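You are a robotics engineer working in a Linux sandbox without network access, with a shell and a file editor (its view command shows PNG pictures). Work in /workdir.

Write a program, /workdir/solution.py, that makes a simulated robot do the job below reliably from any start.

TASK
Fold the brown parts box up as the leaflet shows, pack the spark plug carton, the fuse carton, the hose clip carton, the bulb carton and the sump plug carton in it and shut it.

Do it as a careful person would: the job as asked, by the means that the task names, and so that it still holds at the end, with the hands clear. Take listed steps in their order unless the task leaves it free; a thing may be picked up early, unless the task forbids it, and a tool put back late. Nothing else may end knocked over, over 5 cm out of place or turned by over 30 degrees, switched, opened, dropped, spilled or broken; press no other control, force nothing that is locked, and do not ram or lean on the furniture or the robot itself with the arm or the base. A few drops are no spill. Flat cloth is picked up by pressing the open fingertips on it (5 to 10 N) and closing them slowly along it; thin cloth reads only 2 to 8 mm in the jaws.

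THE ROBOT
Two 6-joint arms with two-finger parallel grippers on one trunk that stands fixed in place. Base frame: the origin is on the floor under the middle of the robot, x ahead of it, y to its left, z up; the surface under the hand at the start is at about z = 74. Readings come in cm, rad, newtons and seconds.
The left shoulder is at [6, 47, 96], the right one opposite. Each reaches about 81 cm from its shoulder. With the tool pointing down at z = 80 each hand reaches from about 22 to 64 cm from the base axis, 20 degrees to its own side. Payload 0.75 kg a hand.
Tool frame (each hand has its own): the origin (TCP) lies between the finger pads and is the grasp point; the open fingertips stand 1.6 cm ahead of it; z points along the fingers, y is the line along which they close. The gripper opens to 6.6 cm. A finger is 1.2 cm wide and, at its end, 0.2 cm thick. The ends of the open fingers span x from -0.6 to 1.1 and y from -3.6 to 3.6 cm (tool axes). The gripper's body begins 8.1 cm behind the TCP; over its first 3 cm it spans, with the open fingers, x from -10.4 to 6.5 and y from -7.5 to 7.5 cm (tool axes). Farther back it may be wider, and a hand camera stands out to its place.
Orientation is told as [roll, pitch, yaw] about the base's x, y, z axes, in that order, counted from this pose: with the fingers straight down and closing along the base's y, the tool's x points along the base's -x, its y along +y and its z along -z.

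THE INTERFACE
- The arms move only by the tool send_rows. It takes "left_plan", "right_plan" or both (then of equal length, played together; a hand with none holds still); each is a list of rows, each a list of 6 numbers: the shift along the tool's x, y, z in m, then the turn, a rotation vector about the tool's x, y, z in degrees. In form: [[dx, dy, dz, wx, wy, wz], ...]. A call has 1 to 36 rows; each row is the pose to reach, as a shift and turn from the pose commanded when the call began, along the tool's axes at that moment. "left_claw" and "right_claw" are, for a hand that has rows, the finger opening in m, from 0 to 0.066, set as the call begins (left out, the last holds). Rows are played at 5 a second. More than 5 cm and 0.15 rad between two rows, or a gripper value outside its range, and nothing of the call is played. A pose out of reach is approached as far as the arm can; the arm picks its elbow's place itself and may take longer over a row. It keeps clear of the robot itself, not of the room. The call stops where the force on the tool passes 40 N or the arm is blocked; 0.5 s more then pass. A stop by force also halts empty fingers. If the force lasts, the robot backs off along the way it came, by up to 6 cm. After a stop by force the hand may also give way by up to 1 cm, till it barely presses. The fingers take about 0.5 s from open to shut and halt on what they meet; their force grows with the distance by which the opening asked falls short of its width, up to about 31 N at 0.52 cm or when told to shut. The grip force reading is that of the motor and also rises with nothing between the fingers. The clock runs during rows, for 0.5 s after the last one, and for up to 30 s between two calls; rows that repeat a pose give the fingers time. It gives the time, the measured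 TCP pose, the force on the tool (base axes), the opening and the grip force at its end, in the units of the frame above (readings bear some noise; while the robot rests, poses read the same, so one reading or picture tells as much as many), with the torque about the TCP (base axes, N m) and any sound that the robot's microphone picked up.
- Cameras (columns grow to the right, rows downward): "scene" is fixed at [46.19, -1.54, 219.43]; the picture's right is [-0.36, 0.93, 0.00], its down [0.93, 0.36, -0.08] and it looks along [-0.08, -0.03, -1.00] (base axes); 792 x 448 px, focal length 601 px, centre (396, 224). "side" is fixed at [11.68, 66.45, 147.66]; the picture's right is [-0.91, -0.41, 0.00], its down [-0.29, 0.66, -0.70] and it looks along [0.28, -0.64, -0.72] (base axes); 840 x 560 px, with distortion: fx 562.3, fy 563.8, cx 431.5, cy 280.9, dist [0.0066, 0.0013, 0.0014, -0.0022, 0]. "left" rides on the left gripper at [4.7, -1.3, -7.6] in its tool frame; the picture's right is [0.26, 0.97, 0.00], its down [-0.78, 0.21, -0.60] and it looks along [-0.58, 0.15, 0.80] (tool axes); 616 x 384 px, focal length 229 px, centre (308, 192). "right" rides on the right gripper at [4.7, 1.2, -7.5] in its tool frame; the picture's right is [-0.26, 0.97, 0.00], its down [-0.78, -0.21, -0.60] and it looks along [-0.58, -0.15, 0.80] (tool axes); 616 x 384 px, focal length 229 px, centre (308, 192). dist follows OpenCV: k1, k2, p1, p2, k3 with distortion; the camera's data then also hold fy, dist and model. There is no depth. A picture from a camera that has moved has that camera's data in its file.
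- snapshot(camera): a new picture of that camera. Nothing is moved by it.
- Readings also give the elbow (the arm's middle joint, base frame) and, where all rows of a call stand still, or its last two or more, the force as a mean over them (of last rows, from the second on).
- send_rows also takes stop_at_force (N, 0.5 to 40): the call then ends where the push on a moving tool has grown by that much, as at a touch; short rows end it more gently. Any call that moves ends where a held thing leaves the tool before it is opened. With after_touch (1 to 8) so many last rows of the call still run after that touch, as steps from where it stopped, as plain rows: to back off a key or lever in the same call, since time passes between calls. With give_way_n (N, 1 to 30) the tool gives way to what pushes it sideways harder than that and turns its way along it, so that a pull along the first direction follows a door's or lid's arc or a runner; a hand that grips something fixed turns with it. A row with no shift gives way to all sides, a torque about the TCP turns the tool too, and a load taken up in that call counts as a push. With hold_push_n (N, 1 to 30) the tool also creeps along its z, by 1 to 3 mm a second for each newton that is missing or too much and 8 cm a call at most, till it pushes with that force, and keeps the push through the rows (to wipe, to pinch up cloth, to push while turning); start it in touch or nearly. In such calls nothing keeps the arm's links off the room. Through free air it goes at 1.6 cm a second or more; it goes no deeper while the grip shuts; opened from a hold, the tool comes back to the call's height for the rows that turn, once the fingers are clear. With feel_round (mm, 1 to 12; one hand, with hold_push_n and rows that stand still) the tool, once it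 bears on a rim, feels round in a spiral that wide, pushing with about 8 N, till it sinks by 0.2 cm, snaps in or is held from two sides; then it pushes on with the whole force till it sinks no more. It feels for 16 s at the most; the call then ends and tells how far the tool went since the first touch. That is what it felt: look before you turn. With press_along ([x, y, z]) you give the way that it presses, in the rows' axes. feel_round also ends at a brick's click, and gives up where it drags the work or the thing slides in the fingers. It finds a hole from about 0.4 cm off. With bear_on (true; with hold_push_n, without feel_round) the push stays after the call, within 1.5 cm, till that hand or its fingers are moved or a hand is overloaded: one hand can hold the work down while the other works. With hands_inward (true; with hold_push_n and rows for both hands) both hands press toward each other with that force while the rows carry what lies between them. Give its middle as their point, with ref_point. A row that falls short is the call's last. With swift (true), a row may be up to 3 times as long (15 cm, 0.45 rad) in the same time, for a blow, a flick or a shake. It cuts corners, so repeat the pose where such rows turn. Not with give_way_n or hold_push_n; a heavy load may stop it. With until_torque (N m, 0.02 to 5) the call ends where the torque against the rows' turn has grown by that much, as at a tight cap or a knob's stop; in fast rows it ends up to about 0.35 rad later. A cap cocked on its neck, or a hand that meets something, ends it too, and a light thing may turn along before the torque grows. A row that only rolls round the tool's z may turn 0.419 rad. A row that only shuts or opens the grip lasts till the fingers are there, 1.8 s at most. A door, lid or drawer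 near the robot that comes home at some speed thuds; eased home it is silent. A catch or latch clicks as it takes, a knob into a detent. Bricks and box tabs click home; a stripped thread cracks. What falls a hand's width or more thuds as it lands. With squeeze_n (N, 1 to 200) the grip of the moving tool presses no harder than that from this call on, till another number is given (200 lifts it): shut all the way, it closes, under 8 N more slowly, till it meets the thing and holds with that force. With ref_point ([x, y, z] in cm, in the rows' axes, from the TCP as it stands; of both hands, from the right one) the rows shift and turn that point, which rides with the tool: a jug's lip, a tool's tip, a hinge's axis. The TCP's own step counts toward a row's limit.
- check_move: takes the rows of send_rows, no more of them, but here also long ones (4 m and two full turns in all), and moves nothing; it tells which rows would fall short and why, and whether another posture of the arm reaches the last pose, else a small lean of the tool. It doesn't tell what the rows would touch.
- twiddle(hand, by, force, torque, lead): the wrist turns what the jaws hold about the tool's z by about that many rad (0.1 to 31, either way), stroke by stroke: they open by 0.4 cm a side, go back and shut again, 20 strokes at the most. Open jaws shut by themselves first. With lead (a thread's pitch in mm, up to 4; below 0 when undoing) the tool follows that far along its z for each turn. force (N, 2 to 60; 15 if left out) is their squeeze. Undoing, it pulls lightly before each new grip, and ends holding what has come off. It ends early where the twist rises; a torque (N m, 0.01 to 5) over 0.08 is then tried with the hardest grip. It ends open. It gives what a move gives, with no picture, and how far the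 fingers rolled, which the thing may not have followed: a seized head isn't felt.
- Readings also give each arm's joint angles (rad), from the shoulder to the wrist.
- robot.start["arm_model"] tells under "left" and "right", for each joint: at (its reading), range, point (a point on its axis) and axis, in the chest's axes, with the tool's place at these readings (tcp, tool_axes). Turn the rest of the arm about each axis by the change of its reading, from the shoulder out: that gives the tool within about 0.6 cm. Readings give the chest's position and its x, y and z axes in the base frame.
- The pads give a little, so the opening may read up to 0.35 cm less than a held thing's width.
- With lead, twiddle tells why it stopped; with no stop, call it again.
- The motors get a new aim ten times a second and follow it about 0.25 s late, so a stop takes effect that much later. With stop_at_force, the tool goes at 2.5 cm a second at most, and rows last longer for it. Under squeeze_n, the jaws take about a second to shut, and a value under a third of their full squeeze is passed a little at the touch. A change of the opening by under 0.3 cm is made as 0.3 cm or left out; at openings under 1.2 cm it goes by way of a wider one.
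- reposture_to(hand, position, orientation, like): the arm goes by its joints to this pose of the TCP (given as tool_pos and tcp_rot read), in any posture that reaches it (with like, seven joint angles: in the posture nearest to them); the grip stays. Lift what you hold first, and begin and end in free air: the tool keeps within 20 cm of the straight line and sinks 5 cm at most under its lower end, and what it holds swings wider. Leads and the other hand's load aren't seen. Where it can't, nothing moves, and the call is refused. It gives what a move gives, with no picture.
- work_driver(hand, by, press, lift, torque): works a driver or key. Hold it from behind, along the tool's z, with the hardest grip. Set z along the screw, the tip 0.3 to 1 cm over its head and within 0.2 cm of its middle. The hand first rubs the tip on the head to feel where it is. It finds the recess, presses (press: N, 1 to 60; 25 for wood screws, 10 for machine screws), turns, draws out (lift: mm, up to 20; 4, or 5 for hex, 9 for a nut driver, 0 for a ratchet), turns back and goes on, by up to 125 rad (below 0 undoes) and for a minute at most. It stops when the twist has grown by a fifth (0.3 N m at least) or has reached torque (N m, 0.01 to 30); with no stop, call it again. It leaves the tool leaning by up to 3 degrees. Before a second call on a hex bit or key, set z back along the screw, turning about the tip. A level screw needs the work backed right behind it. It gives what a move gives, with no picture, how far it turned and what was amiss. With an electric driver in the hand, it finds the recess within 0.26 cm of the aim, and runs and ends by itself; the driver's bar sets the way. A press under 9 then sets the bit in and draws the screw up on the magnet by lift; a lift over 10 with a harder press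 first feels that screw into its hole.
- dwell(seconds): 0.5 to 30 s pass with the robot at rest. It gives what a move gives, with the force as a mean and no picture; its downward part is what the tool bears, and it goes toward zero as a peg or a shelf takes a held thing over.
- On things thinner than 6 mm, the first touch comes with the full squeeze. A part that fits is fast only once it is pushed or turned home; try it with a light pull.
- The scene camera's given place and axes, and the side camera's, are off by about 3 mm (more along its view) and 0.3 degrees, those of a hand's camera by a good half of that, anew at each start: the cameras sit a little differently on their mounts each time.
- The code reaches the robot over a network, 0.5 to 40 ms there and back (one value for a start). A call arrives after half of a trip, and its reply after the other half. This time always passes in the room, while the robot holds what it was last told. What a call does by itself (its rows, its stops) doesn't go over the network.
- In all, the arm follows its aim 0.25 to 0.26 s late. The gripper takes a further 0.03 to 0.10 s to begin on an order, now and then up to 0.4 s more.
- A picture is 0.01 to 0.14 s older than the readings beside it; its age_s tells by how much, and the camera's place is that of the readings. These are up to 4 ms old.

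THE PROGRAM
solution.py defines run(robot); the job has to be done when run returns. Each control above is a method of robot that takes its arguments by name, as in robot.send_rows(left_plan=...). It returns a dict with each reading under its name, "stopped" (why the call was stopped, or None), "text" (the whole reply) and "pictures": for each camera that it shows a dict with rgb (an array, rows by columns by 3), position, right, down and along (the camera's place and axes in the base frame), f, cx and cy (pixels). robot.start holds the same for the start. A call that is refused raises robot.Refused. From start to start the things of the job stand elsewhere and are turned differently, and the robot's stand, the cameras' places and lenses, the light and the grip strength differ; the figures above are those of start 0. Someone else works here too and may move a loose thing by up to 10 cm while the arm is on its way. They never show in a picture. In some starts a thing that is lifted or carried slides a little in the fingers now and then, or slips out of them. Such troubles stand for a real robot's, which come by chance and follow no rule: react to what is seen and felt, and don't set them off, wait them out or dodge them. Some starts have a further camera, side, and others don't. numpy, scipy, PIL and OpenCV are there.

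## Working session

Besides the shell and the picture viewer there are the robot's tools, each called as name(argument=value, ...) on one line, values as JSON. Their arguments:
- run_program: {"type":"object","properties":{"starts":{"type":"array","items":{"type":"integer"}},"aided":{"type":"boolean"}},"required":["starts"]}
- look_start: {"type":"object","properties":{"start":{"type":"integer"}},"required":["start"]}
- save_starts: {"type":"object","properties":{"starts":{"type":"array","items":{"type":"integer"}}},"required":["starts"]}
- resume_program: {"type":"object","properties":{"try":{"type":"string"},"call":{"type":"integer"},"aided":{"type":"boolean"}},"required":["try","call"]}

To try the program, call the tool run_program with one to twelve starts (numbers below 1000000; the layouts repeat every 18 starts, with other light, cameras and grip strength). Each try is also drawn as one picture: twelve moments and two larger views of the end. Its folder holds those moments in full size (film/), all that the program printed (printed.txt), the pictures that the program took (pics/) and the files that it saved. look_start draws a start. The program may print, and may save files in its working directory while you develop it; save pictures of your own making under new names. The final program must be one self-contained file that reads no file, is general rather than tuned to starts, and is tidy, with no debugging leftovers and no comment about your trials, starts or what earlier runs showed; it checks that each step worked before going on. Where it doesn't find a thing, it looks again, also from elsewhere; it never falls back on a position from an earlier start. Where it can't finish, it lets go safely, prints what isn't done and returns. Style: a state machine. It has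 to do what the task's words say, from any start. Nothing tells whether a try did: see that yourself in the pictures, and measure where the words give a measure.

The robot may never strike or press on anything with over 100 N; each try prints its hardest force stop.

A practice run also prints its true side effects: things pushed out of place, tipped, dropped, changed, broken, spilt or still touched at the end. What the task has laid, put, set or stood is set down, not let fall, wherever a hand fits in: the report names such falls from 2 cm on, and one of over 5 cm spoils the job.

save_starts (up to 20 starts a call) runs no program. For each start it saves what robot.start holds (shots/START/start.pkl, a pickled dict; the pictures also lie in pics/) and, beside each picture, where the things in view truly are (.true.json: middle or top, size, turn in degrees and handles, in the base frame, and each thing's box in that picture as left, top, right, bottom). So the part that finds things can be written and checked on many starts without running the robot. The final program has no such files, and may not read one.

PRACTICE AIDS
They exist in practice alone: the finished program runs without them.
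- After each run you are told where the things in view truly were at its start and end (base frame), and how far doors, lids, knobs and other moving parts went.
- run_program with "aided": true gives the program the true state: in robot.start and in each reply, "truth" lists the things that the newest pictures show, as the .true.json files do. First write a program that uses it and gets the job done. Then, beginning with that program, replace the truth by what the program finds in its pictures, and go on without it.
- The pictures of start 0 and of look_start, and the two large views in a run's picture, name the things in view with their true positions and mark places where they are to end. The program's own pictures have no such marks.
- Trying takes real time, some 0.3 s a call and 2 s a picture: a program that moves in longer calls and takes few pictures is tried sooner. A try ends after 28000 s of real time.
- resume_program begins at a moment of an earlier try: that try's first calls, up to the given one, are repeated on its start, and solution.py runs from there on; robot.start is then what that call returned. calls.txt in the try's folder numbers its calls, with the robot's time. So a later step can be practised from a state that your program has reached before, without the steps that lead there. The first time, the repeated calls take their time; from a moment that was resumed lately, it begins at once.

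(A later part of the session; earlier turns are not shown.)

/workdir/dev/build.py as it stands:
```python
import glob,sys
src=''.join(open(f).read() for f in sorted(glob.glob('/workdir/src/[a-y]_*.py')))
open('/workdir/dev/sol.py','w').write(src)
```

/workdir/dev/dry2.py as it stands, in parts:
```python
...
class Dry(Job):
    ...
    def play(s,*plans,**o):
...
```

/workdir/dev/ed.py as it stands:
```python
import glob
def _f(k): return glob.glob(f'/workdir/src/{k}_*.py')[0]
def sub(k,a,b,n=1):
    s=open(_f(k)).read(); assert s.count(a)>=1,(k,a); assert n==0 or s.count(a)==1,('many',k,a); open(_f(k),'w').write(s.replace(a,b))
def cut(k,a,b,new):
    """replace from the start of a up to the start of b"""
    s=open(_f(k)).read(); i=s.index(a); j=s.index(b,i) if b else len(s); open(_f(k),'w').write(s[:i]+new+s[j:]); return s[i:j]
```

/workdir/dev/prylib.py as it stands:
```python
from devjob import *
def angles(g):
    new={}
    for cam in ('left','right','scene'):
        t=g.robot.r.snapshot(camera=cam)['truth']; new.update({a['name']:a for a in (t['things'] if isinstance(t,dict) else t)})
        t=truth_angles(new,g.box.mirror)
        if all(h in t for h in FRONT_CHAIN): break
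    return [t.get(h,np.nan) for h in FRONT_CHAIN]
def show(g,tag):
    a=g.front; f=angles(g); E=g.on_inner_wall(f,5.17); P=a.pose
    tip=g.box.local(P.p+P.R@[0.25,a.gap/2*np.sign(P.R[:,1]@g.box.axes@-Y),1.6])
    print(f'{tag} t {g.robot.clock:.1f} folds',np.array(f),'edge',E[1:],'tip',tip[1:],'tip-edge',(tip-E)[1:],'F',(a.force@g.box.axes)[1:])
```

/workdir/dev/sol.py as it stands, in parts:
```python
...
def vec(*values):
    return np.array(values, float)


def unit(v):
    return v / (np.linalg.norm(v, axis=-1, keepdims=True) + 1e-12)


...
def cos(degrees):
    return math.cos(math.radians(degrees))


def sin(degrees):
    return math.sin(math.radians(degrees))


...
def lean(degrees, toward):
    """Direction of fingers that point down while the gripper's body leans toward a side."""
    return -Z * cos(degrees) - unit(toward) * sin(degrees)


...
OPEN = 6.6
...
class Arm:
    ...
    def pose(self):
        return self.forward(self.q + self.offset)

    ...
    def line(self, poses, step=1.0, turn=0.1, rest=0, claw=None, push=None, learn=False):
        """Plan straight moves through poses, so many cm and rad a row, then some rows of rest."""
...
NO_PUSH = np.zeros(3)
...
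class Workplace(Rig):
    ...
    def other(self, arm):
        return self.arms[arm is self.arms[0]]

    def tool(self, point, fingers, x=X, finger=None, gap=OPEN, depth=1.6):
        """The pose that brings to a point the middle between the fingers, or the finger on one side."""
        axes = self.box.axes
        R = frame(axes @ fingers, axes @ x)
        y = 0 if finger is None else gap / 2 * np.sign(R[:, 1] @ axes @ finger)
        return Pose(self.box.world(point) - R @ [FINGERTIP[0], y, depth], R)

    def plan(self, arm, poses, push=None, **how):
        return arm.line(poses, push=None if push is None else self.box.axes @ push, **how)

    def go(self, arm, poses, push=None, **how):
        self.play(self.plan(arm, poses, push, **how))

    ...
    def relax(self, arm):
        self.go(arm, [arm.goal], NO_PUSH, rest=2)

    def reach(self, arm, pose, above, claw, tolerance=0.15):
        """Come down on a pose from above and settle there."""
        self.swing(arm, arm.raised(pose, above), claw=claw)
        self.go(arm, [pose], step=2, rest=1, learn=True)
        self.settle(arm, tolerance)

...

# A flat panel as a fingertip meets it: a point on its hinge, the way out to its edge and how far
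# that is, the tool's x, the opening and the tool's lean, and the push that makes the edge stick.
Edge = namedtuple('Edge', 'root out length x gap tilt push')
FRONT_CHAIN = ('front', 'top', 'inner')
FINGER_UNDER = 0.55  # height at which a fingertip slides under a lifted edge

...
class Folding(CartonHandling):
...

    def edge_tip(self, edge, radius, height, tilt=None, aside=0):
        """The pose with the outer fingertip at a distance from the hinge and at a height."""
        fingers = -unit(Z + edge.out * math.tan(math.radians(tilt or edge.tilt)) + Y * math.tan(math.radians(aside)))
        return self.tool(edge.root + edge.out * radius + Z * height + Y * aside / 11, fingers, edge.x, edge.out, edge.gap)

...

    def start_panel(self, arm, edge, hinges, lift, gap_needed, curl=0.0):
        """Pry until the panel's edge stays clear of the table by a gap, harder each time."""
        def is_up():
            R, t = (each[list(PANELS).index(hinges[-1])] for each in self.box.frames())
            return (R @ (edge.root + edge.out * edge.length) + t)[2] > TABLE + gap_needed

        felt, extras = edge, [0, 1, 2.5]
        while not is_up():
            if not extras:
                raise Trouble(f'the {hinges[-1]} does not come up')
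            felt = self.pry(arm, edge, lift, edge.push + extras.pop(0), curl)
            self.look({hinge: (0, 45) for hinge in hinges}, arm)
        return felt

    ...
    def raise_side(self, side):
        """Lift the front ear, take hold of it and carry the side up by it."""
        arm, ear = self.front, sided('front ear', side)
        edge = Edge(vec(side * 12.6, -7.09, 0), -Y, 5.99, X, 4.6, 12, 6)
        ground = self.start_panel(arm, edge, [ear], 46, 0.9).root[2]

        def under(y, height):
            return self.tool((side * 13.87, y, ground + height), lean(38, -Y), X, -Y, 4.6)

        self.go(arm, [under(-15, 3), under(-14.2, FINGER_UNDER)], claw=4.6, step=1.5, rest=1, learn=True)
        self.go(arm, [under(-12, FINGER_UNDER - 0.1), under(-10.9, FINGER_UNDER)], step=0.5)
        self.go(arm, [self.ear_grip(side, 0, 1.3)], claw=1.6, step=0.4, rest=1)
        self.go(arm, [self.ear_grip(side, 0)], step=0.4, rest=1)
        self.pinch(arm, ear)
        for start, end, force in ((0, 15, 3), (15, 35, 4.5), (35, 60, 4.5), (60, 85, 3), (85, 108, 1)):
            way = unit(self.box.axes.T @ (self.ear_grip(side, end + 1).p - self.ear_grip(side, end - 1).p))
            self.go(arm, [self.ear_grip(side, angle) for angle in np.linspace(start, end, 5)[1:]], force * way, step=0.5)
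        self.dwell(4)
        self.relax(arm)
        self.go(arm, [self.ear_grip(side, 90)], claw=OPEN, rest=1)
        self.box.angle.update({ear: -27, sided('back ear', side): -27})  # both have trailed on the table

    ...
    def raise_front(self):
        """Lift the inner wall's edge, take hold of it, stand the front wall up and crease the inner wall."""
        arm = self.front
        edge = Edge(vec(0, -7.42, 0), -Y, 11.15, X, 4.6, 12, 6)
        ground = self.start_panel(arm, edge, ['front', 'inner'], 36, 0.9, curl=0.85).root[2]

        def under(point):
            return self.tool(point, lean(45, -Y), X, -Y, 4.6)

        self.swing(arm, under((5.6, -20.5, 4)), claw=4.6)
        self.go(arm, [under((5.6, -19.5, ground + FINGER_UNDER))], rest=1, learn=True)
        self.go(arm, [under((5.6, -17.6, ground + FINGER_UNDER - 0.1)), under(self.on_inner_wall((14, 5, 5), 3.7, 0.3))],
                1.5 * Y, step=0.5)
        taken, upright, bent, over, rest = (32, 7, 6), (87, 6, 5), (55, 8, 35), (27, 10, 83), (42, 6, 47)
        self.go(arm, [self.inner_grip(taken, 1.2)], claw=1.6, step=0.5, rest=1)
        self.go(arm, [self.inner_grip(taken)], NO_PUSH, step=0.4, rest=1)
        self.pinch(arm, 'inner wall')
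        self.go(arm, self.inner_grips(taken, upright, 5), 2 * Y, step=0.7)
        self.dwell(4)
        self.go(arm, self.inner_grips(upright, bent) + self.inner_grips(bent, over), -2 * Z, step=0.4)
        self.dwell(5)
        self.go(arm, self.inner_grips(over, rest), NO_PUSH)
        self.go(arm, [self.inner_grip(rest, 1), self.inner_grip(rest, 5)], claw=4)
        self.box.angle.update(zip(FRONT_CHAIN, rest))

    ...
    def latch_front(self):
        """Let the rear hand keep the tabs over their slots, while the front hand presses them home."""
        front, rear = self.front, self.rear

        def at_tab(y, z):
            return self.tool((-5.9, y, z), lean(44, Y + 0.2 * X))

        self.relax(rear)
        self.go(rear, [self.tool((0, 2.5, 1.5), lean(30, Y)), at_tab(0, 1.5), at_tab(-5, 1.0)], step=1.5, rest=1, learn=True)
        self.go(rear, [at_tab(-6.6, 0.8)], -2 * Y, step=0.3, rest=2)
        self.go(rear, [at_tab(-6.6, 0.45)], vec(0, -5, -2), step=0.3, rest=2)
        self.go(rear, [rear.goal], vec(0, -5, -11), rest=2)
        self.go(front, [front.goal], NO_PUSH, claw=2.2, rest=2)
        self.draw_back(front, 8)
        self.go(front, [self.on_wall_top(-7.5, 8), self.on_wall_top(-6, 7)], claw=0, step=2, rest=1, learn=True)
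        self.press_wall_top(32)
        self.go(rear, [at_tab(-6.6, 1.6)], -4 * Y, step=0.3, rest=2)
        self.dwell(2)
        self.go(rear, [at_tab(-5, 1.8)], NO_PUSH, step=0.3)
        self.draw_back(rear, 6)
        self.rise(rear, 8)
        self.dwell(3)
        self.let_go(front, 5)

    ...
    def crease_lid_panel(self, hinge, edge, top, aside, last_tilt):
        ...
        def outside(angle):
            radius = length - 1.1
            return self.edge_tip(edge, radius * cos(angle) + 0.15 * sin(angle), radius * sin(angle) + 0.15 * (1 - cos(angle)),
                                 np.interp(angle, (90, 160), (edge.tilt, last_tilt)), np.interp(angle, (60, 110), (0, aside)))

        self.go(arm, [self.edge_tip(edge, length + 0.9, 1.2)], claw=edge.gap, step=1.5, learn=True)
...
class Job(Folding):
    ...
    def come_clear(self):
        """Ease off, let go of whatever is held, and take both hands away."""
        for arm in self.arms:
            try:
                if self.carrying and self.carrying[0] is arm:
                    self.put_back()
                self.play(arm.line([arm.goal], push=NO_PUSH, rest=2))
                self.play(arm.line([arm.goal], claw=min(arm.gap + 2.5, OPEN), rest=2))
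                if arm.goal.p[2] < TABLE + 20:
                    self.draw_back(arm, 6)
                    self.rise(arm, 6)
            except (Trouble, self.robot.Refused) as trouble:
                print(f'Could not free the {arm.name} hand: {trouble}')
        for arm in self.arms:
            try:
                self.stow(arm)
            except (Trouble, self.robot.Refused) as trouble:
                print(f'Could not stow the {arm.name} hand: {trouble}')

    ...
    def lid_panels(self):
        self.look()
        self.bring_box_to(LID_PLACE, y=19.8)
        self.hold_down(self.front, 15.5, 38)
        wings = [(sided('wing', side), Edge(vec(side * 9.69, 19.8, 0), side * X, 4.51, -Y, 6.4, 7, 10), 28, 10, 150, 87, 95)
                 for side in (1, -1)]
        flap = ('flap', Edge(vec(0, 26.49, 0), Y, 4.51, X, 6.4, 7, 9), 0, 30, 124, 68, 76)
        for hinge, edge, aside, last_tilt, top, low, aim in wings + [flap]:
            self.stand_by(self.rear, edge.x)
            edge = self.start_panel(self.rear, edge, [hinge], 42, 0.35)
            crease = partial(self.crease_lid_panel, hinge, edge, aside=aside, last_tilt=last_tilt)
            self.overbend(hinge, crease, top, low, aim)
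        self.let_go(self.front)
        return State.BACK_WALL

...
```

```bash
cd /workdir/dev; cat > e.py <<'EOF'
from ed import *
cut('f',"# A flat panel as a fingertip meets it","FRONT_CHAIN =","""# A flat panel as a fingertip meets it: a point on its hinge, the way out to its edge and how far that is,
# the way along the edge to which the tool may lean, the tool's x, the opening, the tool's outward lean,
# and the push that makes the edge stick.
Edge = namedtuple('Edge', 'root out length flank x gap tilt push')
""")
sub('f',"FINGER_UNDER = 0.55","FINGER_HALF_WIDTH = 0.6\nFINGER_UNDER = 0.55")
cut('f',"    def edge_tip(","    def start_panel(",'''    def edge_tip(self, edge, radius, height, tilt=None, aside=0, yaw=0):
        """The pose with the outer fingertip at a distance from the hinge and at a height."""
        tilt = tilt or edge.tilt
        fingers = -unit(Z + edge.out * sin(tilt) / cos(tilt) + edge.flank * sin(aside) / cos(aside))
        x = edge.x * cos(yaw) + edge.out * sin(yaw) * (edge.x @ edge.flank)
        return self.tool(edge.root + edge.out * radius + Z * height, fingers, x, edge.out, edge.gap)

    def pry(self, arm, edge, lift, push, curl=0.0):
        """Start a flat panel: one corner of a fingertip lifts its cut edge a little by friction,
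        then the other corner is twisted in under it and carries it up.

        Gives the edge with its root at the height at which the fingertip met the table.
        """
        holder, length, out = self.other(arm), edge.length, edge.out
        level, dipped, under = (0, 10), (14, 10), (14, -12)

        def tip(radius, height, twist=level):
            aside, yaw = twist
            return self.edge_tip(edge, radius + FINGER_HALF_WIDTH * abs(sin(yaw)),
                                 height - FINGER_HALF_WIDTH * sin(aside), aside=aside, yaw=yaw)

        def on_arc(angle, twist, loose=0.0):
            radius = length * cos(curl * angle / 2)
            return tip(radius * cos(angle) + loose, radius * sin(angle), twist)

        def press(poses, angle, force, upward, **how):
            force = -(out * cos(angle) + Z * sin(angle)) * force + (Z * cos(angle) - out * sin(angle)) * upward
            self.play(self.plan(arm, poses, force, **how),
                      self.plan(holder, [holder.goal], -force * [0.6, 0.6, 0] - 27 * Z))

        self.reach(arm, tip(length + 0.9, 1.2), 7, edge.gap)
        self.go(arm, [tip(length + 0.7, -0.25)], -2 * Z, step=0.5, rest=2)
        edge = edge._replace(root=edge.root + Z * (arm.pose.p[2] - arm.goal.p[2] - 0.25))
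        self.go(arm, [tip(length + 0.1, -0.3)], -3 * out - 2 * Z, step=0.3, rest=1)
        press([tip(length, -0.3)], 0, push, -2, rest=2)
        first = math.degrees(0.8 / length)
        press([on_arc(first, level)], first, push, 1, step=0.16)
        press([on_arc(first, dipped), on_arc(first, under)], first, push, 1, turn=0.05)
        press([on_arc(lift * share, under) for share in (0.35, 0.5)], 0.35 * lift, 0.55 * push, 1, step=0.3)
        press([on_arc(lift * share, under) for share in (0.75, 1)], 0.6 * lift, 0.5 * push, 1, step=0.4, rest=3)
        press([on_arc(lift, under, 0.3)], 0, 0, 0, rest=1)
        self.go(arm, [self.edge_tip(edge, length + 1.2, length * sin(lift))], step=1)
        return edge

''')
sub('f',"Edge(vec(side * 12.6, -7.09, 0), -Y, 5.99, X, 4.6, 12, 6)","Edge(vec(side * 12.6, -7.09, 0), -Y, 5.99, -side * X, X, 4.6, 12, 6)")
sub('f',"Edge(vec(0, -7.42, 0), -Y, 11.15, X, 4.6, 12, 6)","Edge(vec(0, -7.42, 0), -Y, 11.15, X, X, 4.6, 12, 6)")
sub('f',"36, 0.9, curl=0.85)","36, 0.9, curl=0.6)")
sub('f',"""            radius = length - 1.1
            return self.edge_tip(edge, radius * cos(angle) + 0.15 * sin(angle), radius * sin(angle) + 0.15 * (1 - cos(angle)),
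                                 np.interp(angle, (90, 160), (edge.tilt, last_tilt)), np.interp(angle, (60, 110), (0, aside)))
""","""            radius, tipped = length - 1.1, np.interp(angle, (60, 110), (0, aside))
            return self.edge_tip(edge._replace(root=edge.root + edge.flank * tipped / 11),
                                 radius * cos(angle) + 0.15 * sin(angle), radius * sin(angle) + 0.15 * (1 - cos(angle)),
                                 np.interp(angle, (90, 160), (edge.tilt, last_tilt)), tipped)
""")
sub('g',"side * X, 4.51, -Y, 6.4, 7, 10)","side * X, 4.51, Y, -Y, 6.4, 7, 10)")
sub('g',"Y, 4.51, X, 6.4, 7, 9)","Y, 4.51, X, X, 6.4, 7, 9)")
cut('f','        """Let the rear hand keep the tabs',"        self.go(front, [front.goal], NO_PUSH, claw=2.2",'''        """Let the rear hand keep the tabs over their slots, while the front hand presses them home.

        Its fingers are parted, so that one pushes the wall and the other stands well behind the slot.
        """
        front, rear = self.front, self.rear

        def at_tab(y, z):
            return self.tool((-5.9, y, z), lean(44, Y + 0.2 * X))

        self.relax(rear)
        self.go(rear, [self.tool((0, 2.5, 1.8), lean(30, Y)), at_tab(0, 1.8), at_tab(-4.7, 1.3)],
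                claw=0.9, step=1.5, rest=1, learn=True)
        self.go(rear, [at_tab(-6.25, 1.1)], -2 * Y, step=0.3, rest=2)
        self.go(rear, [at_tab(-6.25, 0.75)], vec(0, -5, -2), step=0.3, rest=2)
        self.go(rear, [rear.goal], vec(0, -5, -11), rest=2)
''')
sub('f',"[at_tab(-6.6, 1.6)], -4 * Y","[at_tab(-6.25, 1.9)], -4 * Y")
sub('f',"[at_tab(-5, 1.8)], NO_PUSH","[at_tab(-4.7, 2.1)], NO_PUSH")
sub('g',"                self.play(arm.line([arm.goal], claw=min(arm.gap + 2.5, OPEN), rest=2))\n","                if arm.gap > 0.05:\n                    self.play(arm.line([arm.goal], claw=min(arm.gap + 2.5, OPEN), rest=2))\n")
EOF
python e.py; python build.py; python dry2.py 0 19 35 2>&1 | tail -30 | cut -c1-200; cd ../runs; for s in 24 29 31; do grep -B3 -A14 "Could not pack" 072_start$s/out.txt | grep -v "look@\|!!\|Could" | cut -c1-120 | head -16; n=$(grep -o "call [0-9]* stopped" 072_start$s/out.txt | tail -1 | cut -d' ' -f2); grep -B1 "^$n " 072_start$s/trace.txt | cut -c1-150; done
```

```text
Traceback (most recent call last):
  File "/workdir/dev/dry2.py", line 85, in <module>
    t0=time.time(); g=Dry(n,int(sys.argv[1])); print('start',n); g.run(); print('  t %.0f calls %d pics %d cpu %.0f'%(g.t,g.calls,g.npic,time.time()-t0),g.moves)
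                      ~~~^^^^^^^^^^^^^^^^^^^^
  File "/workdir/dev/dry2.py", line 18, in __init__
    super().__init__(Fake(n)); s.T=truth(n); s.verbose=verbose; s.t=0; s.calls=0; s.npic=0; s.clear(); s.moves=[]; s.stack=[]
                     ~~~~^^^
  File "/workdir/dev/dry2.py", line 8, in __init__
    def __init__(s,n): s.start=pickle.load(open(f'/workdir/shots/{n}/start.pkl','rb'))
                                           ~~~~^^^^^^^^^^^^^^^^^^^^^^^^^^^^^^^^^^^^^^
FileNotFoundError: [Errno 2] No such file or directory: '/workdir/shots/19/start.pkl'
    transfer['hose clip'] @588 t=908
      spot@591 moved 0.0 hose clip [53.98 32.12 75.2 ] [6.5 3.4 2.4] err [-0.22  0.62  0.  ] 1 tilt 0
come_clear @598 t=922
take_stock['PACK'] @606 t=935
       spark plug [39.57  5.14 75.45] [9.  2.3 2.3] err [0.27 0.54 0.05] 2 tilt 0
       fuse [30.9   4.89 75.3 ] [7.  2.8 2. ] err [0.1  0.49 0.  ] -0 tilt 0
       hose clip [54.14 32.39 75.2 ] [6.5 3.4 2.4] err [0.14 0.99 0.  ] 1 tilt 0
       bulb [ 58.56 -42.08  75.1 ] [6.  3.4 2.2] err [0.76 0.82 0.  ] 5 tilt 0
       sump plug [ 25.01 -59.34  75.1 ] [5.5 4.  2.2] err [1.11 0.36 0.  ] -4 tilt 0
pack @611 t=939
  pack_carton['hose clip'] @611 t=939
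    transfer['hose clip'] @611 t=939
      spot@614 moved 0.5 hose clip [53.81 32.05 75.2 ] [6.5 3.4 2.4] err [-0.19  0.65  0.  ] 1 tilt 0
      set_down['hose clip'] @621 t=954
597 921 pack_carton/transfer l rows 5 goal [-18.79 -29.28   2.45] off [-0.09  0.12  0.09] F [ 0.99 -0.91  4.4 ] push [0. 0. 0.] gap 3.28
598 922 pack_carton/transfer l rows 4 goal [-18.79 -29.28  10.  ] off [0.06 0.1  0.37] F [ 0.31  1.1  -2.  ] push [0. 0. 0.] gap 0.0
    transfer['spark plug'] @581 t=921
      spot@586 moved 0.0 spark plug [41.96 40.24 75.15] [9.  2.3 2.3] err [-0.24  0.34  0.05] 1 tilt 0
come_clear @592 t=939
take_stock['PACK'] @601 t=950
       spark plug [42.05 40.51 75.15] [9.  2.3 2.3] err [-0.05  0.61  0.05] -1 tilt 0
       fuse [58.47 31.93 75.  ] [7.  2.8 2. ] err [-0.03  0.43  0.  ] -2 tilt 0
       hose clip [47.83 32.28 75.2 ] [6.5 3.4 2.4] err [-0.07  0.58  0.  ] -4 tilt 0
       bulb [ 27.51 -39.93  75.1 ] [6.  3.4 2.2] err [-0.69  0.57  0.  ] -4 tilt 0
       sump plug [ 51.54 -36.03  75.1 ] [5.5 4.  2.2] err [-0.56  0.17  0.  ] -1 tilt 0
pack @606 t=955
  pack_carton['spark plug'] @606 t=955
    transfer['spark plug'] @606 t=955
      spot@609 moved 0.3 spark plug [41.9  40.25 75.15] [9.  2.3 2.3] err [-0.2   0.35  0.05] -1 tilt 0
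      set_down['spark plug'] @618 t=972
591 937 pack_carton/transfer l rows 5 goal [ -6.93 -38.01   2.35] off [0.07 0.11 0.01] F [-0.59  0.41  4.3 ] push [0. 0. 0.] gap 2.2
592 939 pack_carton/transfer l rows 4 goal [ -6.93 -38.01  10.01] off [ 0.07  0.04 -0.11] F [-0.21 -0.7  -2.  ] push [0. 0. 0.] gap 0.0
    transfer['hose clip'] @679 t=1038
      spot@682 moved 0.0 hose clip [30.07 42.19 75.2 ] [6.5 3.4 2.4] err [0.07 0.09 0.  ] -0 tilt 0
come_clear @689 t=1051
take_stock['PACK'] @697 t=1062
       spark plug [39.73  5.58 75.45] [9.  2.3 2.3] err [-0.07  0.08  0.05] -1 tilt 0
       fuse [30.61  4.98 75.3 ] [7.  2.8 2. ] err [-0.19  0.08  0.  ] -2 tilt 0
       hose clip [30.68 42.14 75.2 ] [6.5 3.4 2.4] err [0.38 0.14 0.  ] -1 tilt 0
       bulb [ 42.   -44.58  75.1 ] [6.  3.4 2.2] err [-0.5   0.02  0.  ] -3 tilt 0
       sump plug [ 25.34 -45.24  75.1 ] [5.5 4.  2.2] err [-0.56 -0.04  0.  ] 2 tilt 0
pack @702 t=1067
  pack_carton['hose clip'] @702 t=1067
    transfer['hose clip'] @702 t=1067
      spot@705 moved 0.3 hose clip [30.43 42.09 75.2 ] [6.5 3.4 2.4] err [0.13 0.09 0.  ] -1 tilt 0
      set_down['hose clip'] @712 t=1082
688 1050 pack_carton/transfer l rows 4 goal [  3.96 -39.84   9.97] off [-0.03 -0.15 -0.12] F [ 0.46 -1.22 -2.1 ] push [0. 0. 0.] gap 3.29
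689 1051 pack_carton/transfer l rows 14 goal [-4.4   1.88  9.97] off [  2.71 -36.35   0.84] F [ 3.06 -1.21  0.2 ] push [0. 0. 0.] gap 0.0
```

```bash
cd /workdir/dev; python build.py; wc -l sol.py; cat stub.py; ls ../runs | tail -30
```

```text
1899 sol.py
import sys; sys.path.insert(0,'/workdir/dev')
from devjob import *
@practice
def run(g):
    H=['front','top','inner','near front ear','far front ear']
    [watched(g,n,H,['scene','left','right']) for n in ('clamp_front',)]
    g.run()
069_start19
069_start20
069_start21
069_start22
069_start23
069_start25
069_start26
069_start27
069_start28
069_start31
069_start35
070_start22
071_start22
072_start19
072_start22
072_start23
072_start24
072_start29
072_start30
072_start31
072_start32
072_start33
072_start34
072_start35
072_start36
073_start19
073_start29
073_start31
073_start33
073_start35
```

```bash
cd /workdir/src; cat f_*.py
```

```text
# ---------------------------------------------------------------- folding

# A flat panel as a fingertip meets it: a point on its hinge, the way out to its edge and how far that is,
# the way along the edge to which the tool may lean, the tool's x, the opening, the tool's outward lean,
# and the push that makes the edge stick.
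Edge = namedtuple('Edge', 'root out length flank x gap tilt push')
FRONT_CHAIN = ('front', 'top', 'inner')
FINGER_HALF_WIDTH = 0.6
FINGER_UNDER = 0.55  # height at which a fingertip slides under a lifted edge


def bearing(degrees):
    """Direction across the box, from the lid's way up and over toward the front."""
    return vec(0, cos(degrees), sin(degrees))


class Folding(CartonHandling):
    """The folds. Card springs back, so each one is bent well past square and held for a while."""

    SET_TIME = 9

    def edge_tip(self, edge, radius, height, tilt=None, aside=0, yaw=0):
        """The pose with the outer fingertip at a distance from the hinge and at a height."""
        tilt = tilt or edge.tilt
        fingers = -unit(Z + edge.out * sin(tilt) / cos(tilt) + edge.flank * sin(aside) / cos(aside))
        x = edge.x * cos(yaw) + edge.out * sin(yaw) * (edge.x @ edge.flank)
        return self.tool(edge.root + edge.out * radius + Z * height, fingers, x, edge.out, edge.gap)

    def pry(self, arm, edge, lift, push, curl=0.0):
        """Start a flat panel: one corner of a fingertip lifts its cut edge a little by friction,
        then the other corner is twisted in under it and carries it up.

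        Gives the edge with its root at the height at which the fingertip met the table.
        """
        holder, length, out = self.other(arm), edge.length, edge.out
        level, dipped, under = (0, 10), (14, 10), (14, -12)

        def tip(radius, height, twist=level):
            aside, yaw = twist
            return self.edge_tip(edge, radius + FINGER_HALF_WIDTH * abs(sin(yaw)),
                                 height - FINGER_HALF_WIDTH * sin(aside), aside=aside, yaw=yaw)

        def on_arc(angle, twist, loose=0.0):
            radius = length * cos(curl * angle / 2)
            return tip(radius * cos(angle) + loose, radius * sin(angle), twist)

        def press(poses, angle, force, upward, **how):
            force = -(out * cos(angle) + Z * sin(angle)) * force + (Z * cos(angle) - out * sin(angle)) * upward
            self.play(self.plan(arm, poses, force, **how),
                      self.plan(holder, [holder.goal], -force * [0.6, 0.6, 0] - 27 * Z))

        self.reach(arm, tip(length + 0.9, 1.2), 7, edge.gap)
        self.go(arm, [tip(length + 0.7, -0.25)], -2 * Z, step=0.5, rest=2)
        edge = edge._replace(root=edge.root + Z * (arm.pose.p[2] - arm.goal.p[2] - 0.25))
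        self.go(arm, [tip(length + 0.1, -0.3)], -3 * out - 2 * Z, step=0.3, rest=1)
        press([tip(length, -0.3)], 0, push, -2, rest=2)
        first = math.degrees(0.8 / length)
        press([on_arc(first, level)], first, push, 1, step=0.16)
        press([on_arc(first, dipped), on_arc(first, under)], first, push, 1, turn=0.05)
        press([on_arc(lift * share, under) for share in (0.35, 0.5)], 0.35 * lift, 0.55 * push, 1, step=0.3)
        press([on_arc(lift * share, under) for share in (0.75, 1)], 0.6 * lift, 0.5 * push, 1, step=0.4, rest=3)
        press([on_arc(lift, under, 0.3)], 0, 0, 0, rest=1)
        self.go(arm, [self.edge_tip(edge, length + 1.2, length * sin(lift))], step=1)
        return edge

    def start_panel(self, arm, edge, hinges, lift, gap_needed, curl=0.0):
        """Pry until the panel's edge stays clear of the table by a gap, harder each time."""
        def is_up():
            R, t = (each[list(PANELS).index(hinges[-1])] for each in self.box.frames())
            return (R @ (edge.root + edge.out * edge.length) + t)[2] > TABLE + gap_needed

        felt, extras = edge, [0, 1, 2.5]
        while not is_up():
            if not extras:
                raise Trouble(f'the {hinges[-1]} does not come up')
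            felt = self.pry(arm, edge, lift, edge.push + extras.pop(0), curl)
            self.look({hinge: (0, 45) for hinge in hinges}, arm)
        return felt

    # ---- sides and ears

    def ear_grip(self, side, angle, back=0.0):
        """The grip on a front ear's root that stays the same while its side is raised to an angle."""
        fingers = lean(38, -Y)
        bend = math.degrees(math.atan(cos(angle) * cos(38) / sin(38)))
        up, inward = vec(side * cos(angle), 0, sin(angle)), vec(-side * sin(angle), 0, cos(angle))
        along, face = -Y * cos(bend) + inward * sin(bend), inward * cos(bend) + Y * sin(bend)
        point = vec(side * 10.17, -7.09, CARD / 2) + 3.7 * up + 1.6 * along - fingers * back
        return self.tool(point, fingers, np.cross(fingers, face), depth=1.2)

    def raise_side(self, side):
        """Lift the front ear, take hold of it and carry the side up by it."""
        arm, ear = self.front, sided('front ear', side)
        edge = Edge(vec(side * 12.6, -7.09, 0), -Y, 5.99, -side * X, X, 4.6, 12, 6)
        ground = self.start_panel(arm, edge, [ear], 46, 0.9).root[2]

        def under(y, height):
            return self.tool((side * 13.87, y, ground + height), lean(38, -Y), X, -Y, 4.6)

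        self.go(arm, [under(-15, 3), under(-14.2, FINGER_UNDER)], claw=4.6, step=1.5, rest=1, learn=True)
        self.go(arm, [under(-12, FINGER_UNDER - 0.1), under(-10.9, FINGER_UNDER)], step=0.5)
        self.go(arm, [self.ear_grip(side, 0, 1.3)], claw=1.6, step=0.4, rest=1)
        self.go(arm, [self.ear_grip(side, 0)], step=0.4, rest=1)
        self.pinch(arm, ear)
        for start, end, force in ((0, 15, 3), (15, 35, 4.5), (35, 60, 4.5), (60, 85, 3), (85, 108, 1)):
            way = unit(self.box.axes.T @ (self.ear_grip(side, end + 1).p - self.ear_grip(side, end - 1).p))
            self.go(arm, [self.ear_grip(side, angle) for angle in np.linspace(start, end, 5)[1:]], force * way, step=0.5)
        self.dwell(4)
        self.relax(arm)
        self.go(arm, [self.ear_grip(side, 90)], claw=OPEN, rest=1)
        self.box.angle.update({ear: -27, sided('back ear', side): -27})  # both have trailed on the table

    def crease_side(self, side, top):
        """With the open fingers astride a raised side, press it over to an angle with the outer one."""
        arm, x = self.front, self.box.axes.T @ self.ear_grip(side, 90).R[:, 0]

        def outside(angle):
            point = (side * (10.17 + 3.9 * cos(angle) + 0.15 * sin(angle)), -2.5, 0.3 + 3.9 * sin(angle) - 0.15 * cos(angle))
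            return self.tool(point, lean(38, -Y), x, side * X)

        self.go(arm, [self.tool((side * 13.8, -2.5, 3.4), lean(38, -Y), x, side * X)], claw=OPEN)
        for start, end, force in ((75, 90, 2), (90, 125, 3), (125, top, 10)):
            self.go(arm, [outside(angle) for angle in np.linspace(start, end, 4)[1:]],
                    force * vec(-side * sin(end), 0, cos(end)), step=0.5, rest=1)
        self.dwell(self.SET_TIME)
        self.go(arm, [outside(top - 10)], NO_PUSH)
        self.go(arm, [outside(angle) for angle in np.arange(top - 20, 65, -10)])
        self.rise(arm, 8)
        self.look({sided('side', side): (0, 120), sided('front ear', side): (-48, 0)}, arm)

    def turn_front_ear(self, side, top):
        """Grip an upright ear from above and swing it in about its hinge."""
        arm, ear = self.front, sided('front ear', side)
        wall = self.box.angle[sided('side', side)]

        def grip(angle):
            along = vec(-side * sin(angle), -cos(angle), 0)
            return self.tool(vec(side * (10.17 + 4 * cos(wall)), -7.09, 3.2) + 4.7 * along, -Z, -side * along)

        first = max(self.box.angle[ear], -14)
        self.reach(arm, grip(first), 6, 6.2 if first < 50 else 3, 0.2)
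        self.pinch(arm, ear)
        self.go(arm, [grip(angle) for angle in (*np.arange(first + 10, top, 10), top)], step=0.8, turn=0.11, rest=1)
        self.dwell(self.SET_TIME)
        self.go(arm, [grip(angle) for angle in (*np.arange(top - 10, 90, -10), 88)], step=0.8, turn=0.11, rest=1)
        self.go(arm, [arm.goal], claw=2, rest=2)
        self.rise(arm, 7)
        self.look({ear: (0, 130)}, arm)

    def sweep_back_ear(self, side, top):
        """Push a back ear round with the closed fingers."""
        arm = self.rear

        def behind(angle, clear=0.0):
            along, inward = vec(-side * sin(angle), cos(angle), 0), vec(-side * cos(angle), -sin(angle), 0)
            point = vec(side * 10.17, 7.09, 2.1) + 4.6 * along - inward * (0.7 + clear)
            return self.tool(point, lean(35, Y - 0.4 * side * X))

        first = self.box.angle[sided('back ear', side)] - 25
        self.reach(arm, behind(first - 5, 1.3), 7, 0, 0.4)
        self.go(arm, [behind(angle) for angle in (*np.arange(first, top, 15), top)],
                vec(-side * cos(top), -sin(top), 0), rest=1)
        self.dwell(self.SET_TIME)
        self.go(arm, [behind(angle) for angle in np.arange(top - 10, 55, -15)], NO_PUSH)
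        self.rise(arm, 8)
        self.look({sided('back ear', side): (0, 130)}, arm)

    # ---- the rolled front wall

    @staticmethod
    def on_inner_wall(folds, along, off=0.0, x=5.6):
        """A point on the inner wall, given the angles of front wall, wall top and inner wall."""
        front, top, inner = 180 - np.cumsum(folds)
        return (vec(x, -7.42, CARD / 2) + 5.3 * bearing(front) + 0.68 * bearing(top)
                + along * bearing(inner) + off * bearing(inner + 90))

    def inner_grip(self, folds, back=0.0):
        return self.tool(self.on_inner_wall(folds, 2.9 + back), lean(90 - sum(folds), -Y), depth=1.2)

    def inner_grips(self, start, end, count=3):
        return [self.inner_grip(folds) for folds in np.linspace(start, end, count + 1)[1:]]

    def raise_front(self):
        """Lift the inner wall's edge, take hold of it, stand the front wall up and crease the inner wall."""
        arm = self.front
        edge = Edge(vec(0, -7.42, 0), -Y, 11.15, X, X, 4.6, 12, 6)
        ground = self.start_panel(arm, edge, ['front', 'inner'], 36, 0.9, curl=0.6).root[2]

        def under(point):
            return self.tool(point, lean(45, -Y), X, -Y, 4.6)

        self.swing(arm, under((5.6, -20.5, 4)), claw=4.6)
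        self.go(arm, [under((5.6, -19.5, ground + FINGER_UNDER))], rest=1, learn=True)
        self.go(arm, [under((5.6, -17.6, ground + FINGER_UNDER - 0.1)), under(self.on_inner_wall((14, 5, 5), 3.7, 0.3))],
                1.5 * Y, step=0.5)
        taken, upright, bent, over, rest = (32, 7, 6), (87, 6, 5), (55, 8, 35), (27, 10, 83), (42, 6, 47)
        self.go(arm, [self.inner_grip(taken, 1.2)], claw=1.6, step=0.5, rest=1)
        self.go(arm, [self.inner_grip(taken)], NO_PUSH, step=0.4, rest=1)
        self.pinch(arm, 'inner wall')
        self.go(arm, self.inner_grips(taken, upright, 5), 2 * Y, step=0.7)
        self.dwell(4)
        self.go(arm, self.inner_grips(upright, bent) + self.inner_grips(bent, over), -2 * Z, step=0.4)
        self.dwell(5)
        self.go(arm, self.inner_grips(over, rest), NO_PUSH)
        self.go(arm, [self.inner_grip(rest, 1), self.inner_grip(rest, 5)], claw=4)
        self.box.angle.update(zip(FRONT_CHAIN, rest))

    def astride_front(self, folds, shift=0.0):
        """Pose and opening with one finger on the inner wall and the other low on the front wall."""
        upright = folds if folds[0] >= 86 else (86, 14, 56)
        foot = vec(5.6, -7.42, CARD / 2) + 2.7 * bearing(180 - upright[0]) + 0.15 * bearing(270 - upright[0])
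        span = self.on_inner_wall(upright, 3, 0.15) - foot
        tilt, gap = np.clip(math.degrees(math.atan2(span[2], span[1])), 0, 60), np.linalg.norm(span)
        return self.tool(self.on_inner_wall(folds, 3, 0.15) + shift, lean(tilt, -Y), X, Y, gap), gap

    def roll_front(self):
        """Close the fingers astride the front wall, so that the inner wall curls down over the ears."""
        arm, rest = self.front, (42, 6, 47)
        approach = [self.astride_front(rest, shift)[0] for shift in (vec(0, -7, 6), vec(0, -6, 1), -3 * Y)]
        self.go(arm, approach, claw=self.astride_front(rest)[1], step=2, rest=1)
        self.go(arm, [self.astride_front(folds)[0] for folds in (rest, (58, 8, 49), (72, 11, 52), (86, 14, 56))],
                vec(0, 1.5, -2), step=0.7)
        for folds in ((88, 15, 70), (88, 16, 85), (88, 18, 100), (88, 22, 115), (88, 35, 120)):
            pose, gap = self.astride_front(folds)
            self.go(arm, [pose], -3 * Z * (folds[2] < 110), claw=gap, step=0.5, turn=0.06, rest=1)
            if arm.force[2] > 22:
                raise Trouble('the inner wall jams')

    def clamp_front(self):
        """Squeeze the rolled wall shut; the fingertips follow its foot down, and the tabs ride over the floor."""
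        arm = self.front

        def astride(y, z, inward=0.3):
            return self.tool((5.4, y, z), lean(22, X + inward * Y))

        self.box.angle.update(zip(FRONT_CHAIN, (52, 35, 82)))  # as it springs back if it is let go
        self.go(arm, [astride(-6.7, 2.8, 0)], -2 * Z, claw=2.6, rest=1)
        self.go(arm, [astride(-6.35, 2.3)], -3 * Z, claw=3.3, step=0.4, rest=1)
        self.go(arm, [astride(-6.5, 1.7)], claw=2.2, step=0.3, rest=1)
        for _ in range(12):
            self.go(arm, [astride(-6.9, 1.0)], -2 * Z, claw=0, step=0.3, rest=7)
            if 0.5 < arm.gap < 1.15:
                return self.go(arm, [astride(-7.05, 1.0, 0)], -6 * Z, rest=1)
            self.go(arm, [astride(-6.6, 0.5 + 0.6 * arm.gap)], NO_PUSH, claw=min(arm.gap + 0.6, OPEN), rest=2)
        raise Trouble('the front wall does not close up')

    def latch_front(self):
        """Let the rear hand keep the tabs over their slots, while the front hand presses them home.

        Its fingers are parted, so that one pushes the wall and the other stands well behind the slot.
        """
        front, rear = self.front, self.rear

        def at_tab(y, z):
            return self.tool((-5.9, y, z), lean(44, Y + 0.2 * X))

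        self.relax(rear)
        self.go(rear, [self.tool((0, 2.5, 1.8), lean(30, Y)), at_tab(0, 1.8), at_tab(-4.7, 1.3)],
                claw=0.9, step=1.5, rest=1, learn=True)
        self.go(rear, [at_tab(-6.25, 1.1)], -2 * Y, step=0.3, rest=2)
        self.go(rear, [at_tab(-6.25, 0.75)], vec(0, -5, -2), step=0.3, rest=2)
        self.go(rear, [rear.goal], vec(0, -5, -11), rest=2)
        self.go(front, [front.goal], NO_PUSH, claw=2.2, rest=2)
        self.draw_back(front, 8)
        self.go(front, [self.on_wall_top(-7.5, 8), self.on_wall_top(-6, 7)], claw=0, step=2, rest=1, learn=True)
        self.press_wall_top(32)
        self.go(rear, [at_tab(-6.25, 1.9)], -4 * Y, step=0.3, rest=2)
        self.dwell(2)
        self.go(rear, [at_tab(-4.7, 2.1)], NO_PUSH, step=0.3)
        self.draw_back(rear, 6)
        self.rise(rear, 8)
        self.dwell(3)
        self.let_go(front, 5)

    def on_wall_top(self, y, z, x=4.5):
        return self.tool((x, y, z), lean(52, -Y))

    def press_wall_top(self, force, x=4.5):
        """Bear on the front wall's top with the fingers' flank, harder step by step, until the arm feels a force."""
        arm = self.front
        if not arm.push.any():
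            self.go(arm, [self.on_wall_top(-6, 5.5, x)], -5 * Z, step=0.3, rest=1)
        for _ in range(4):
            missing = force - np.linalg.norm(arm.force)
            if missing < 1.5:
                return
            self.go(arm, [self.on_wall_top(-6, 5.35, x)], (arm.push[2] - 0.75 * missing) * Z, rest=3)

    # ---- wings, flap and lid

    def crease_lid_panel(self, hinge, edge, top, aside, last_tilt):
        """Slide the outer fingertip under a pried wing or flap and carry it over to an angle."""
        arm, length = self.rear, edge.length

        def outside(angle):
            radius, tipped = length - 1.1, np.interp(angle, (60, 110), (0, aside))
            return self.edge_tip(edge._replace(root=edge.root + edge.flank * tipped / 11),
                                 radius * cos(angle) + 0.15 * sin(angle), radius * sin(angle) + 0.15 * (1 - cos(angle)),
                                 np.interp(angle, (90, 160), (edge.tilt, last_tilt)), tipped)

        self.go(arm, [self.edge_tip(edge, length + 0.9, 1.2)], claw=edge.gap, step=1.5, learn=True)
        self.go(arm, [self.edge_tip(edge, length + 0.5, 0.25)], step=0.5, rest=1)
        self.go(arm, [self.edge_tip(edge, length - 0.3, 0.2), outside(24), outside(40), outside(60)], -3 * edge.out, step=0.5)
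        for start, end in ((60, top - 45), (top - 45, top)):
            self.go(arm, [outside(angle) for angle in np.linspace(start, end, 4)[1:]],
                    4 * (Z * cos(end) - edge.out * sin(end)), step=0.65, rest=int(end == top))
        self.dwell(self.SET_TIME)
        self.go(arm, [outside(angle) for angle in np.arange(top - 15, 0.6 * top - 25, -15)], NO_PUSH, step=0.9)
        self.rise(arm, 6)
        self.look({hinge: (0, 125)}, arm)

    def behind_lid(self, back, lid=0.0, along=10.5, off=0.0):
        """The pose with the closed fingertips on the lid's outer face, at these two folds."""
        point = (vec(0, 7.42, CARD / 2) + 5.27 * bearing(back) + along * bearing(back + lid)
                 + (0.15 + off) * bearing(back + lid - 90))
        return self.tool(point, lean(np.interp(back + lid, (10, 40, 120, 180), (35, 45, 45, 25)), Y))

    def lift_lid(self):
        """Lift the lid by its flap, so that it stays far enough up for a finger to get under."""
        arm, flap, first = self.rear, self.box.angle['flap'], self.box.angle['back']

        def grip(back, out=0.0):
            direction = bearing(flap + 8 + first if back == first else max(flap, 100) + 0.6 * back)
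            point = vec(0, 7.42, CARD / 2) + 19.07 * bearing(back) + (2.4 + out) * direction
            return self.tool(point, -direction, depth=1.2)

        self.reach(arm, grip(first, 1), 5, 4, 0.3)
        self.go(arm, [grip(first)])
        self.pinch(arm, 'flap')
        self.go(arm, [grip(back) for back in (9, 18, 27, 37) if back > first], Z, step=1.2, rest=1)
        self.dwell(4)
        self.go(arm, [grip(24), grip(11)], NO_PUSH, step=1.5)
        self.go(arm, [grip(11), grip(11, 5)], claw=4, step=1.5)

    def raise_back(self):
        """Get the closed fingers under the lifted lid and stand the back wall up."""
        arm, behind = self.rear, self.behind_lid
        self.swing(arm, behind(22, 0, 22), claw=0)
        self.go(arm, [behind(4, 0, 16.5)], step=2.5, learn=True)
        self.go(arm, [behind(1, 0, 15.5)], rest=1)
        self.go(arm, [behind(1.3, 0, 13.4), behind(10, 0, 11.5), *map(behind, (20, 35, 50, 65, 80, 90)), behind(90, 14)],
                -Y, step=1.2, rest=1)
        self.dwell(self.SET_TIME)
        self.go(arm, [*map(behind, (85, 70, 55, 40)), behind(25, 0, 17)], NO_PUSH, step=2)
        self.rise(arm, 10)

    def on_flap(self, lid, flap, along=3.0):
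        point = vec(0, 7.42, 5.42) + 13.8 * bearing(90 + lid) + along * bearing(90 + lid + flap) + 0.3 * bearing(lid + flap)
        return self.tool(point, lean(58, -Y))

    def close_lid(self):
        """Sweep the lid over; the front hand steadies the box, then bends the flap in past the wall."""
        front, rear, behind = self.front, self.rear, self.behind_lid
        self.reach(front, self.on_wall_top(-6, 7, 0), 4, 0, 0.4)
        self.press_wall_top(16, 0)
        self.reach(rear, behind(self.box.angle['back'] - 26, 0, 17), 8, 0, 0.5)
        self.go(rear, [behind(back) for back in (25, 40, 55, 70, 80, 88) if back > self.box.angle['back'] - 25], -Y, step=1.5)
        self.go(rear, [behind(90, lid) for lid in (10, 20, 30, 40, 50)], -2 * Z)
        self.box.angle.update(back=90, lid=50)
        self.relax(front)
        self.draw_back(front, 3)
        self.go(front, [self.on_flap(50, 50)], step=2)
        self.go(front, [self.on_flap(50, 84), self.on_flap(50, 109)], Y, step=0.6)
        self.play(self.plan(rear, [behind(90, lid) for lid in (58, 66, 74)], -2.5 * Z, step=0.5, rest=1),
                  self.plan(front, [self.on_flap(58, 111), self.on_flap(66, 111, 2.7), self.on_flap(74, 110, 2.3)], step=0.5))
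        self.go(rear, [behind(90, 80)], step=0.4, rest=1)
        self.relax(front)
        self.draw_back(front, 3.5)
        self.go(rear, [behind(90, 90)], step=0.4, rest=1)
        self.go(rear, [rear.goal], vec(0, -1, -7), rest=3)
        self.dwell(self.SET_TIME)
        self.relax(rear)
        self.go(rear, [behind(90, 90, off=12)], rest=2)
        self.box.angle.update(back=90, lid=90, flap=90)
```

```bash
cd /workdir/dev; timeout 500 python dry2.py 0 15 1 13 2>&1 | tail -30; cp stub.py ../solution.py
```

```text
start 15
The box is folded, packed and shut.
  t 983 calls 507 pics 115 cpu 24 ['spark plug:l:0.2', 'fuse:l:0.4', 'bulb:r:0.4', 'spark plug:l:1.5', 'fuse:l:2.2', 'hose clip:l:1.1', 'bulb:r:1.1', 'sump plug:r:1.4']
start 1
   sides t 267 apart 3.6 low 3.4 plat 1.9 leaf 60.2 q1 0.96 cart 1.5 
        leaf sides:1810 bring_box_to:1306 clear_room:1300 set_aside:1258 transfer:1192 row 3/5
The box is folded, packed and shut.
  t 1037 calls 547 pics 119 cpu 21 ['fuse:l:0.7', 'hose clip:l:0.3', 'bulb:r:0.2', 'sump plug:r:0.4', 'spark plug:l:0.4', 'spark plug:l:1.5', 'fuse:l:2.3', 'hose clip:l:1.1', 'bulb:r:1.1', 'sump plug:r:1.5']
start 13
   sides t 234 apart 3.6 low 3.4 plat 0.9 leaf 59.1 q1 0.96 cart 3.2 
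        plat sides:1810 bring_box_to:1306 clear_room:1300 set_aside:1259 slide:1286 row 0/13
The box is folded, packed and shut.
  t 992 calls 526 pics 121 cpu 28 ['fuse:l:0.1', 'SLIDE hose clip', 'SLIDE hose clip', 'hose clip:l:0.3', 'SLIDE spark plug', 'SLIDE spark plug', 'spark plug:l:2.1', 'fuse:l:2.2', 'hose clip:l:1.1', 'bulb:r:1.3', 'sump plug:r:1.4']
```

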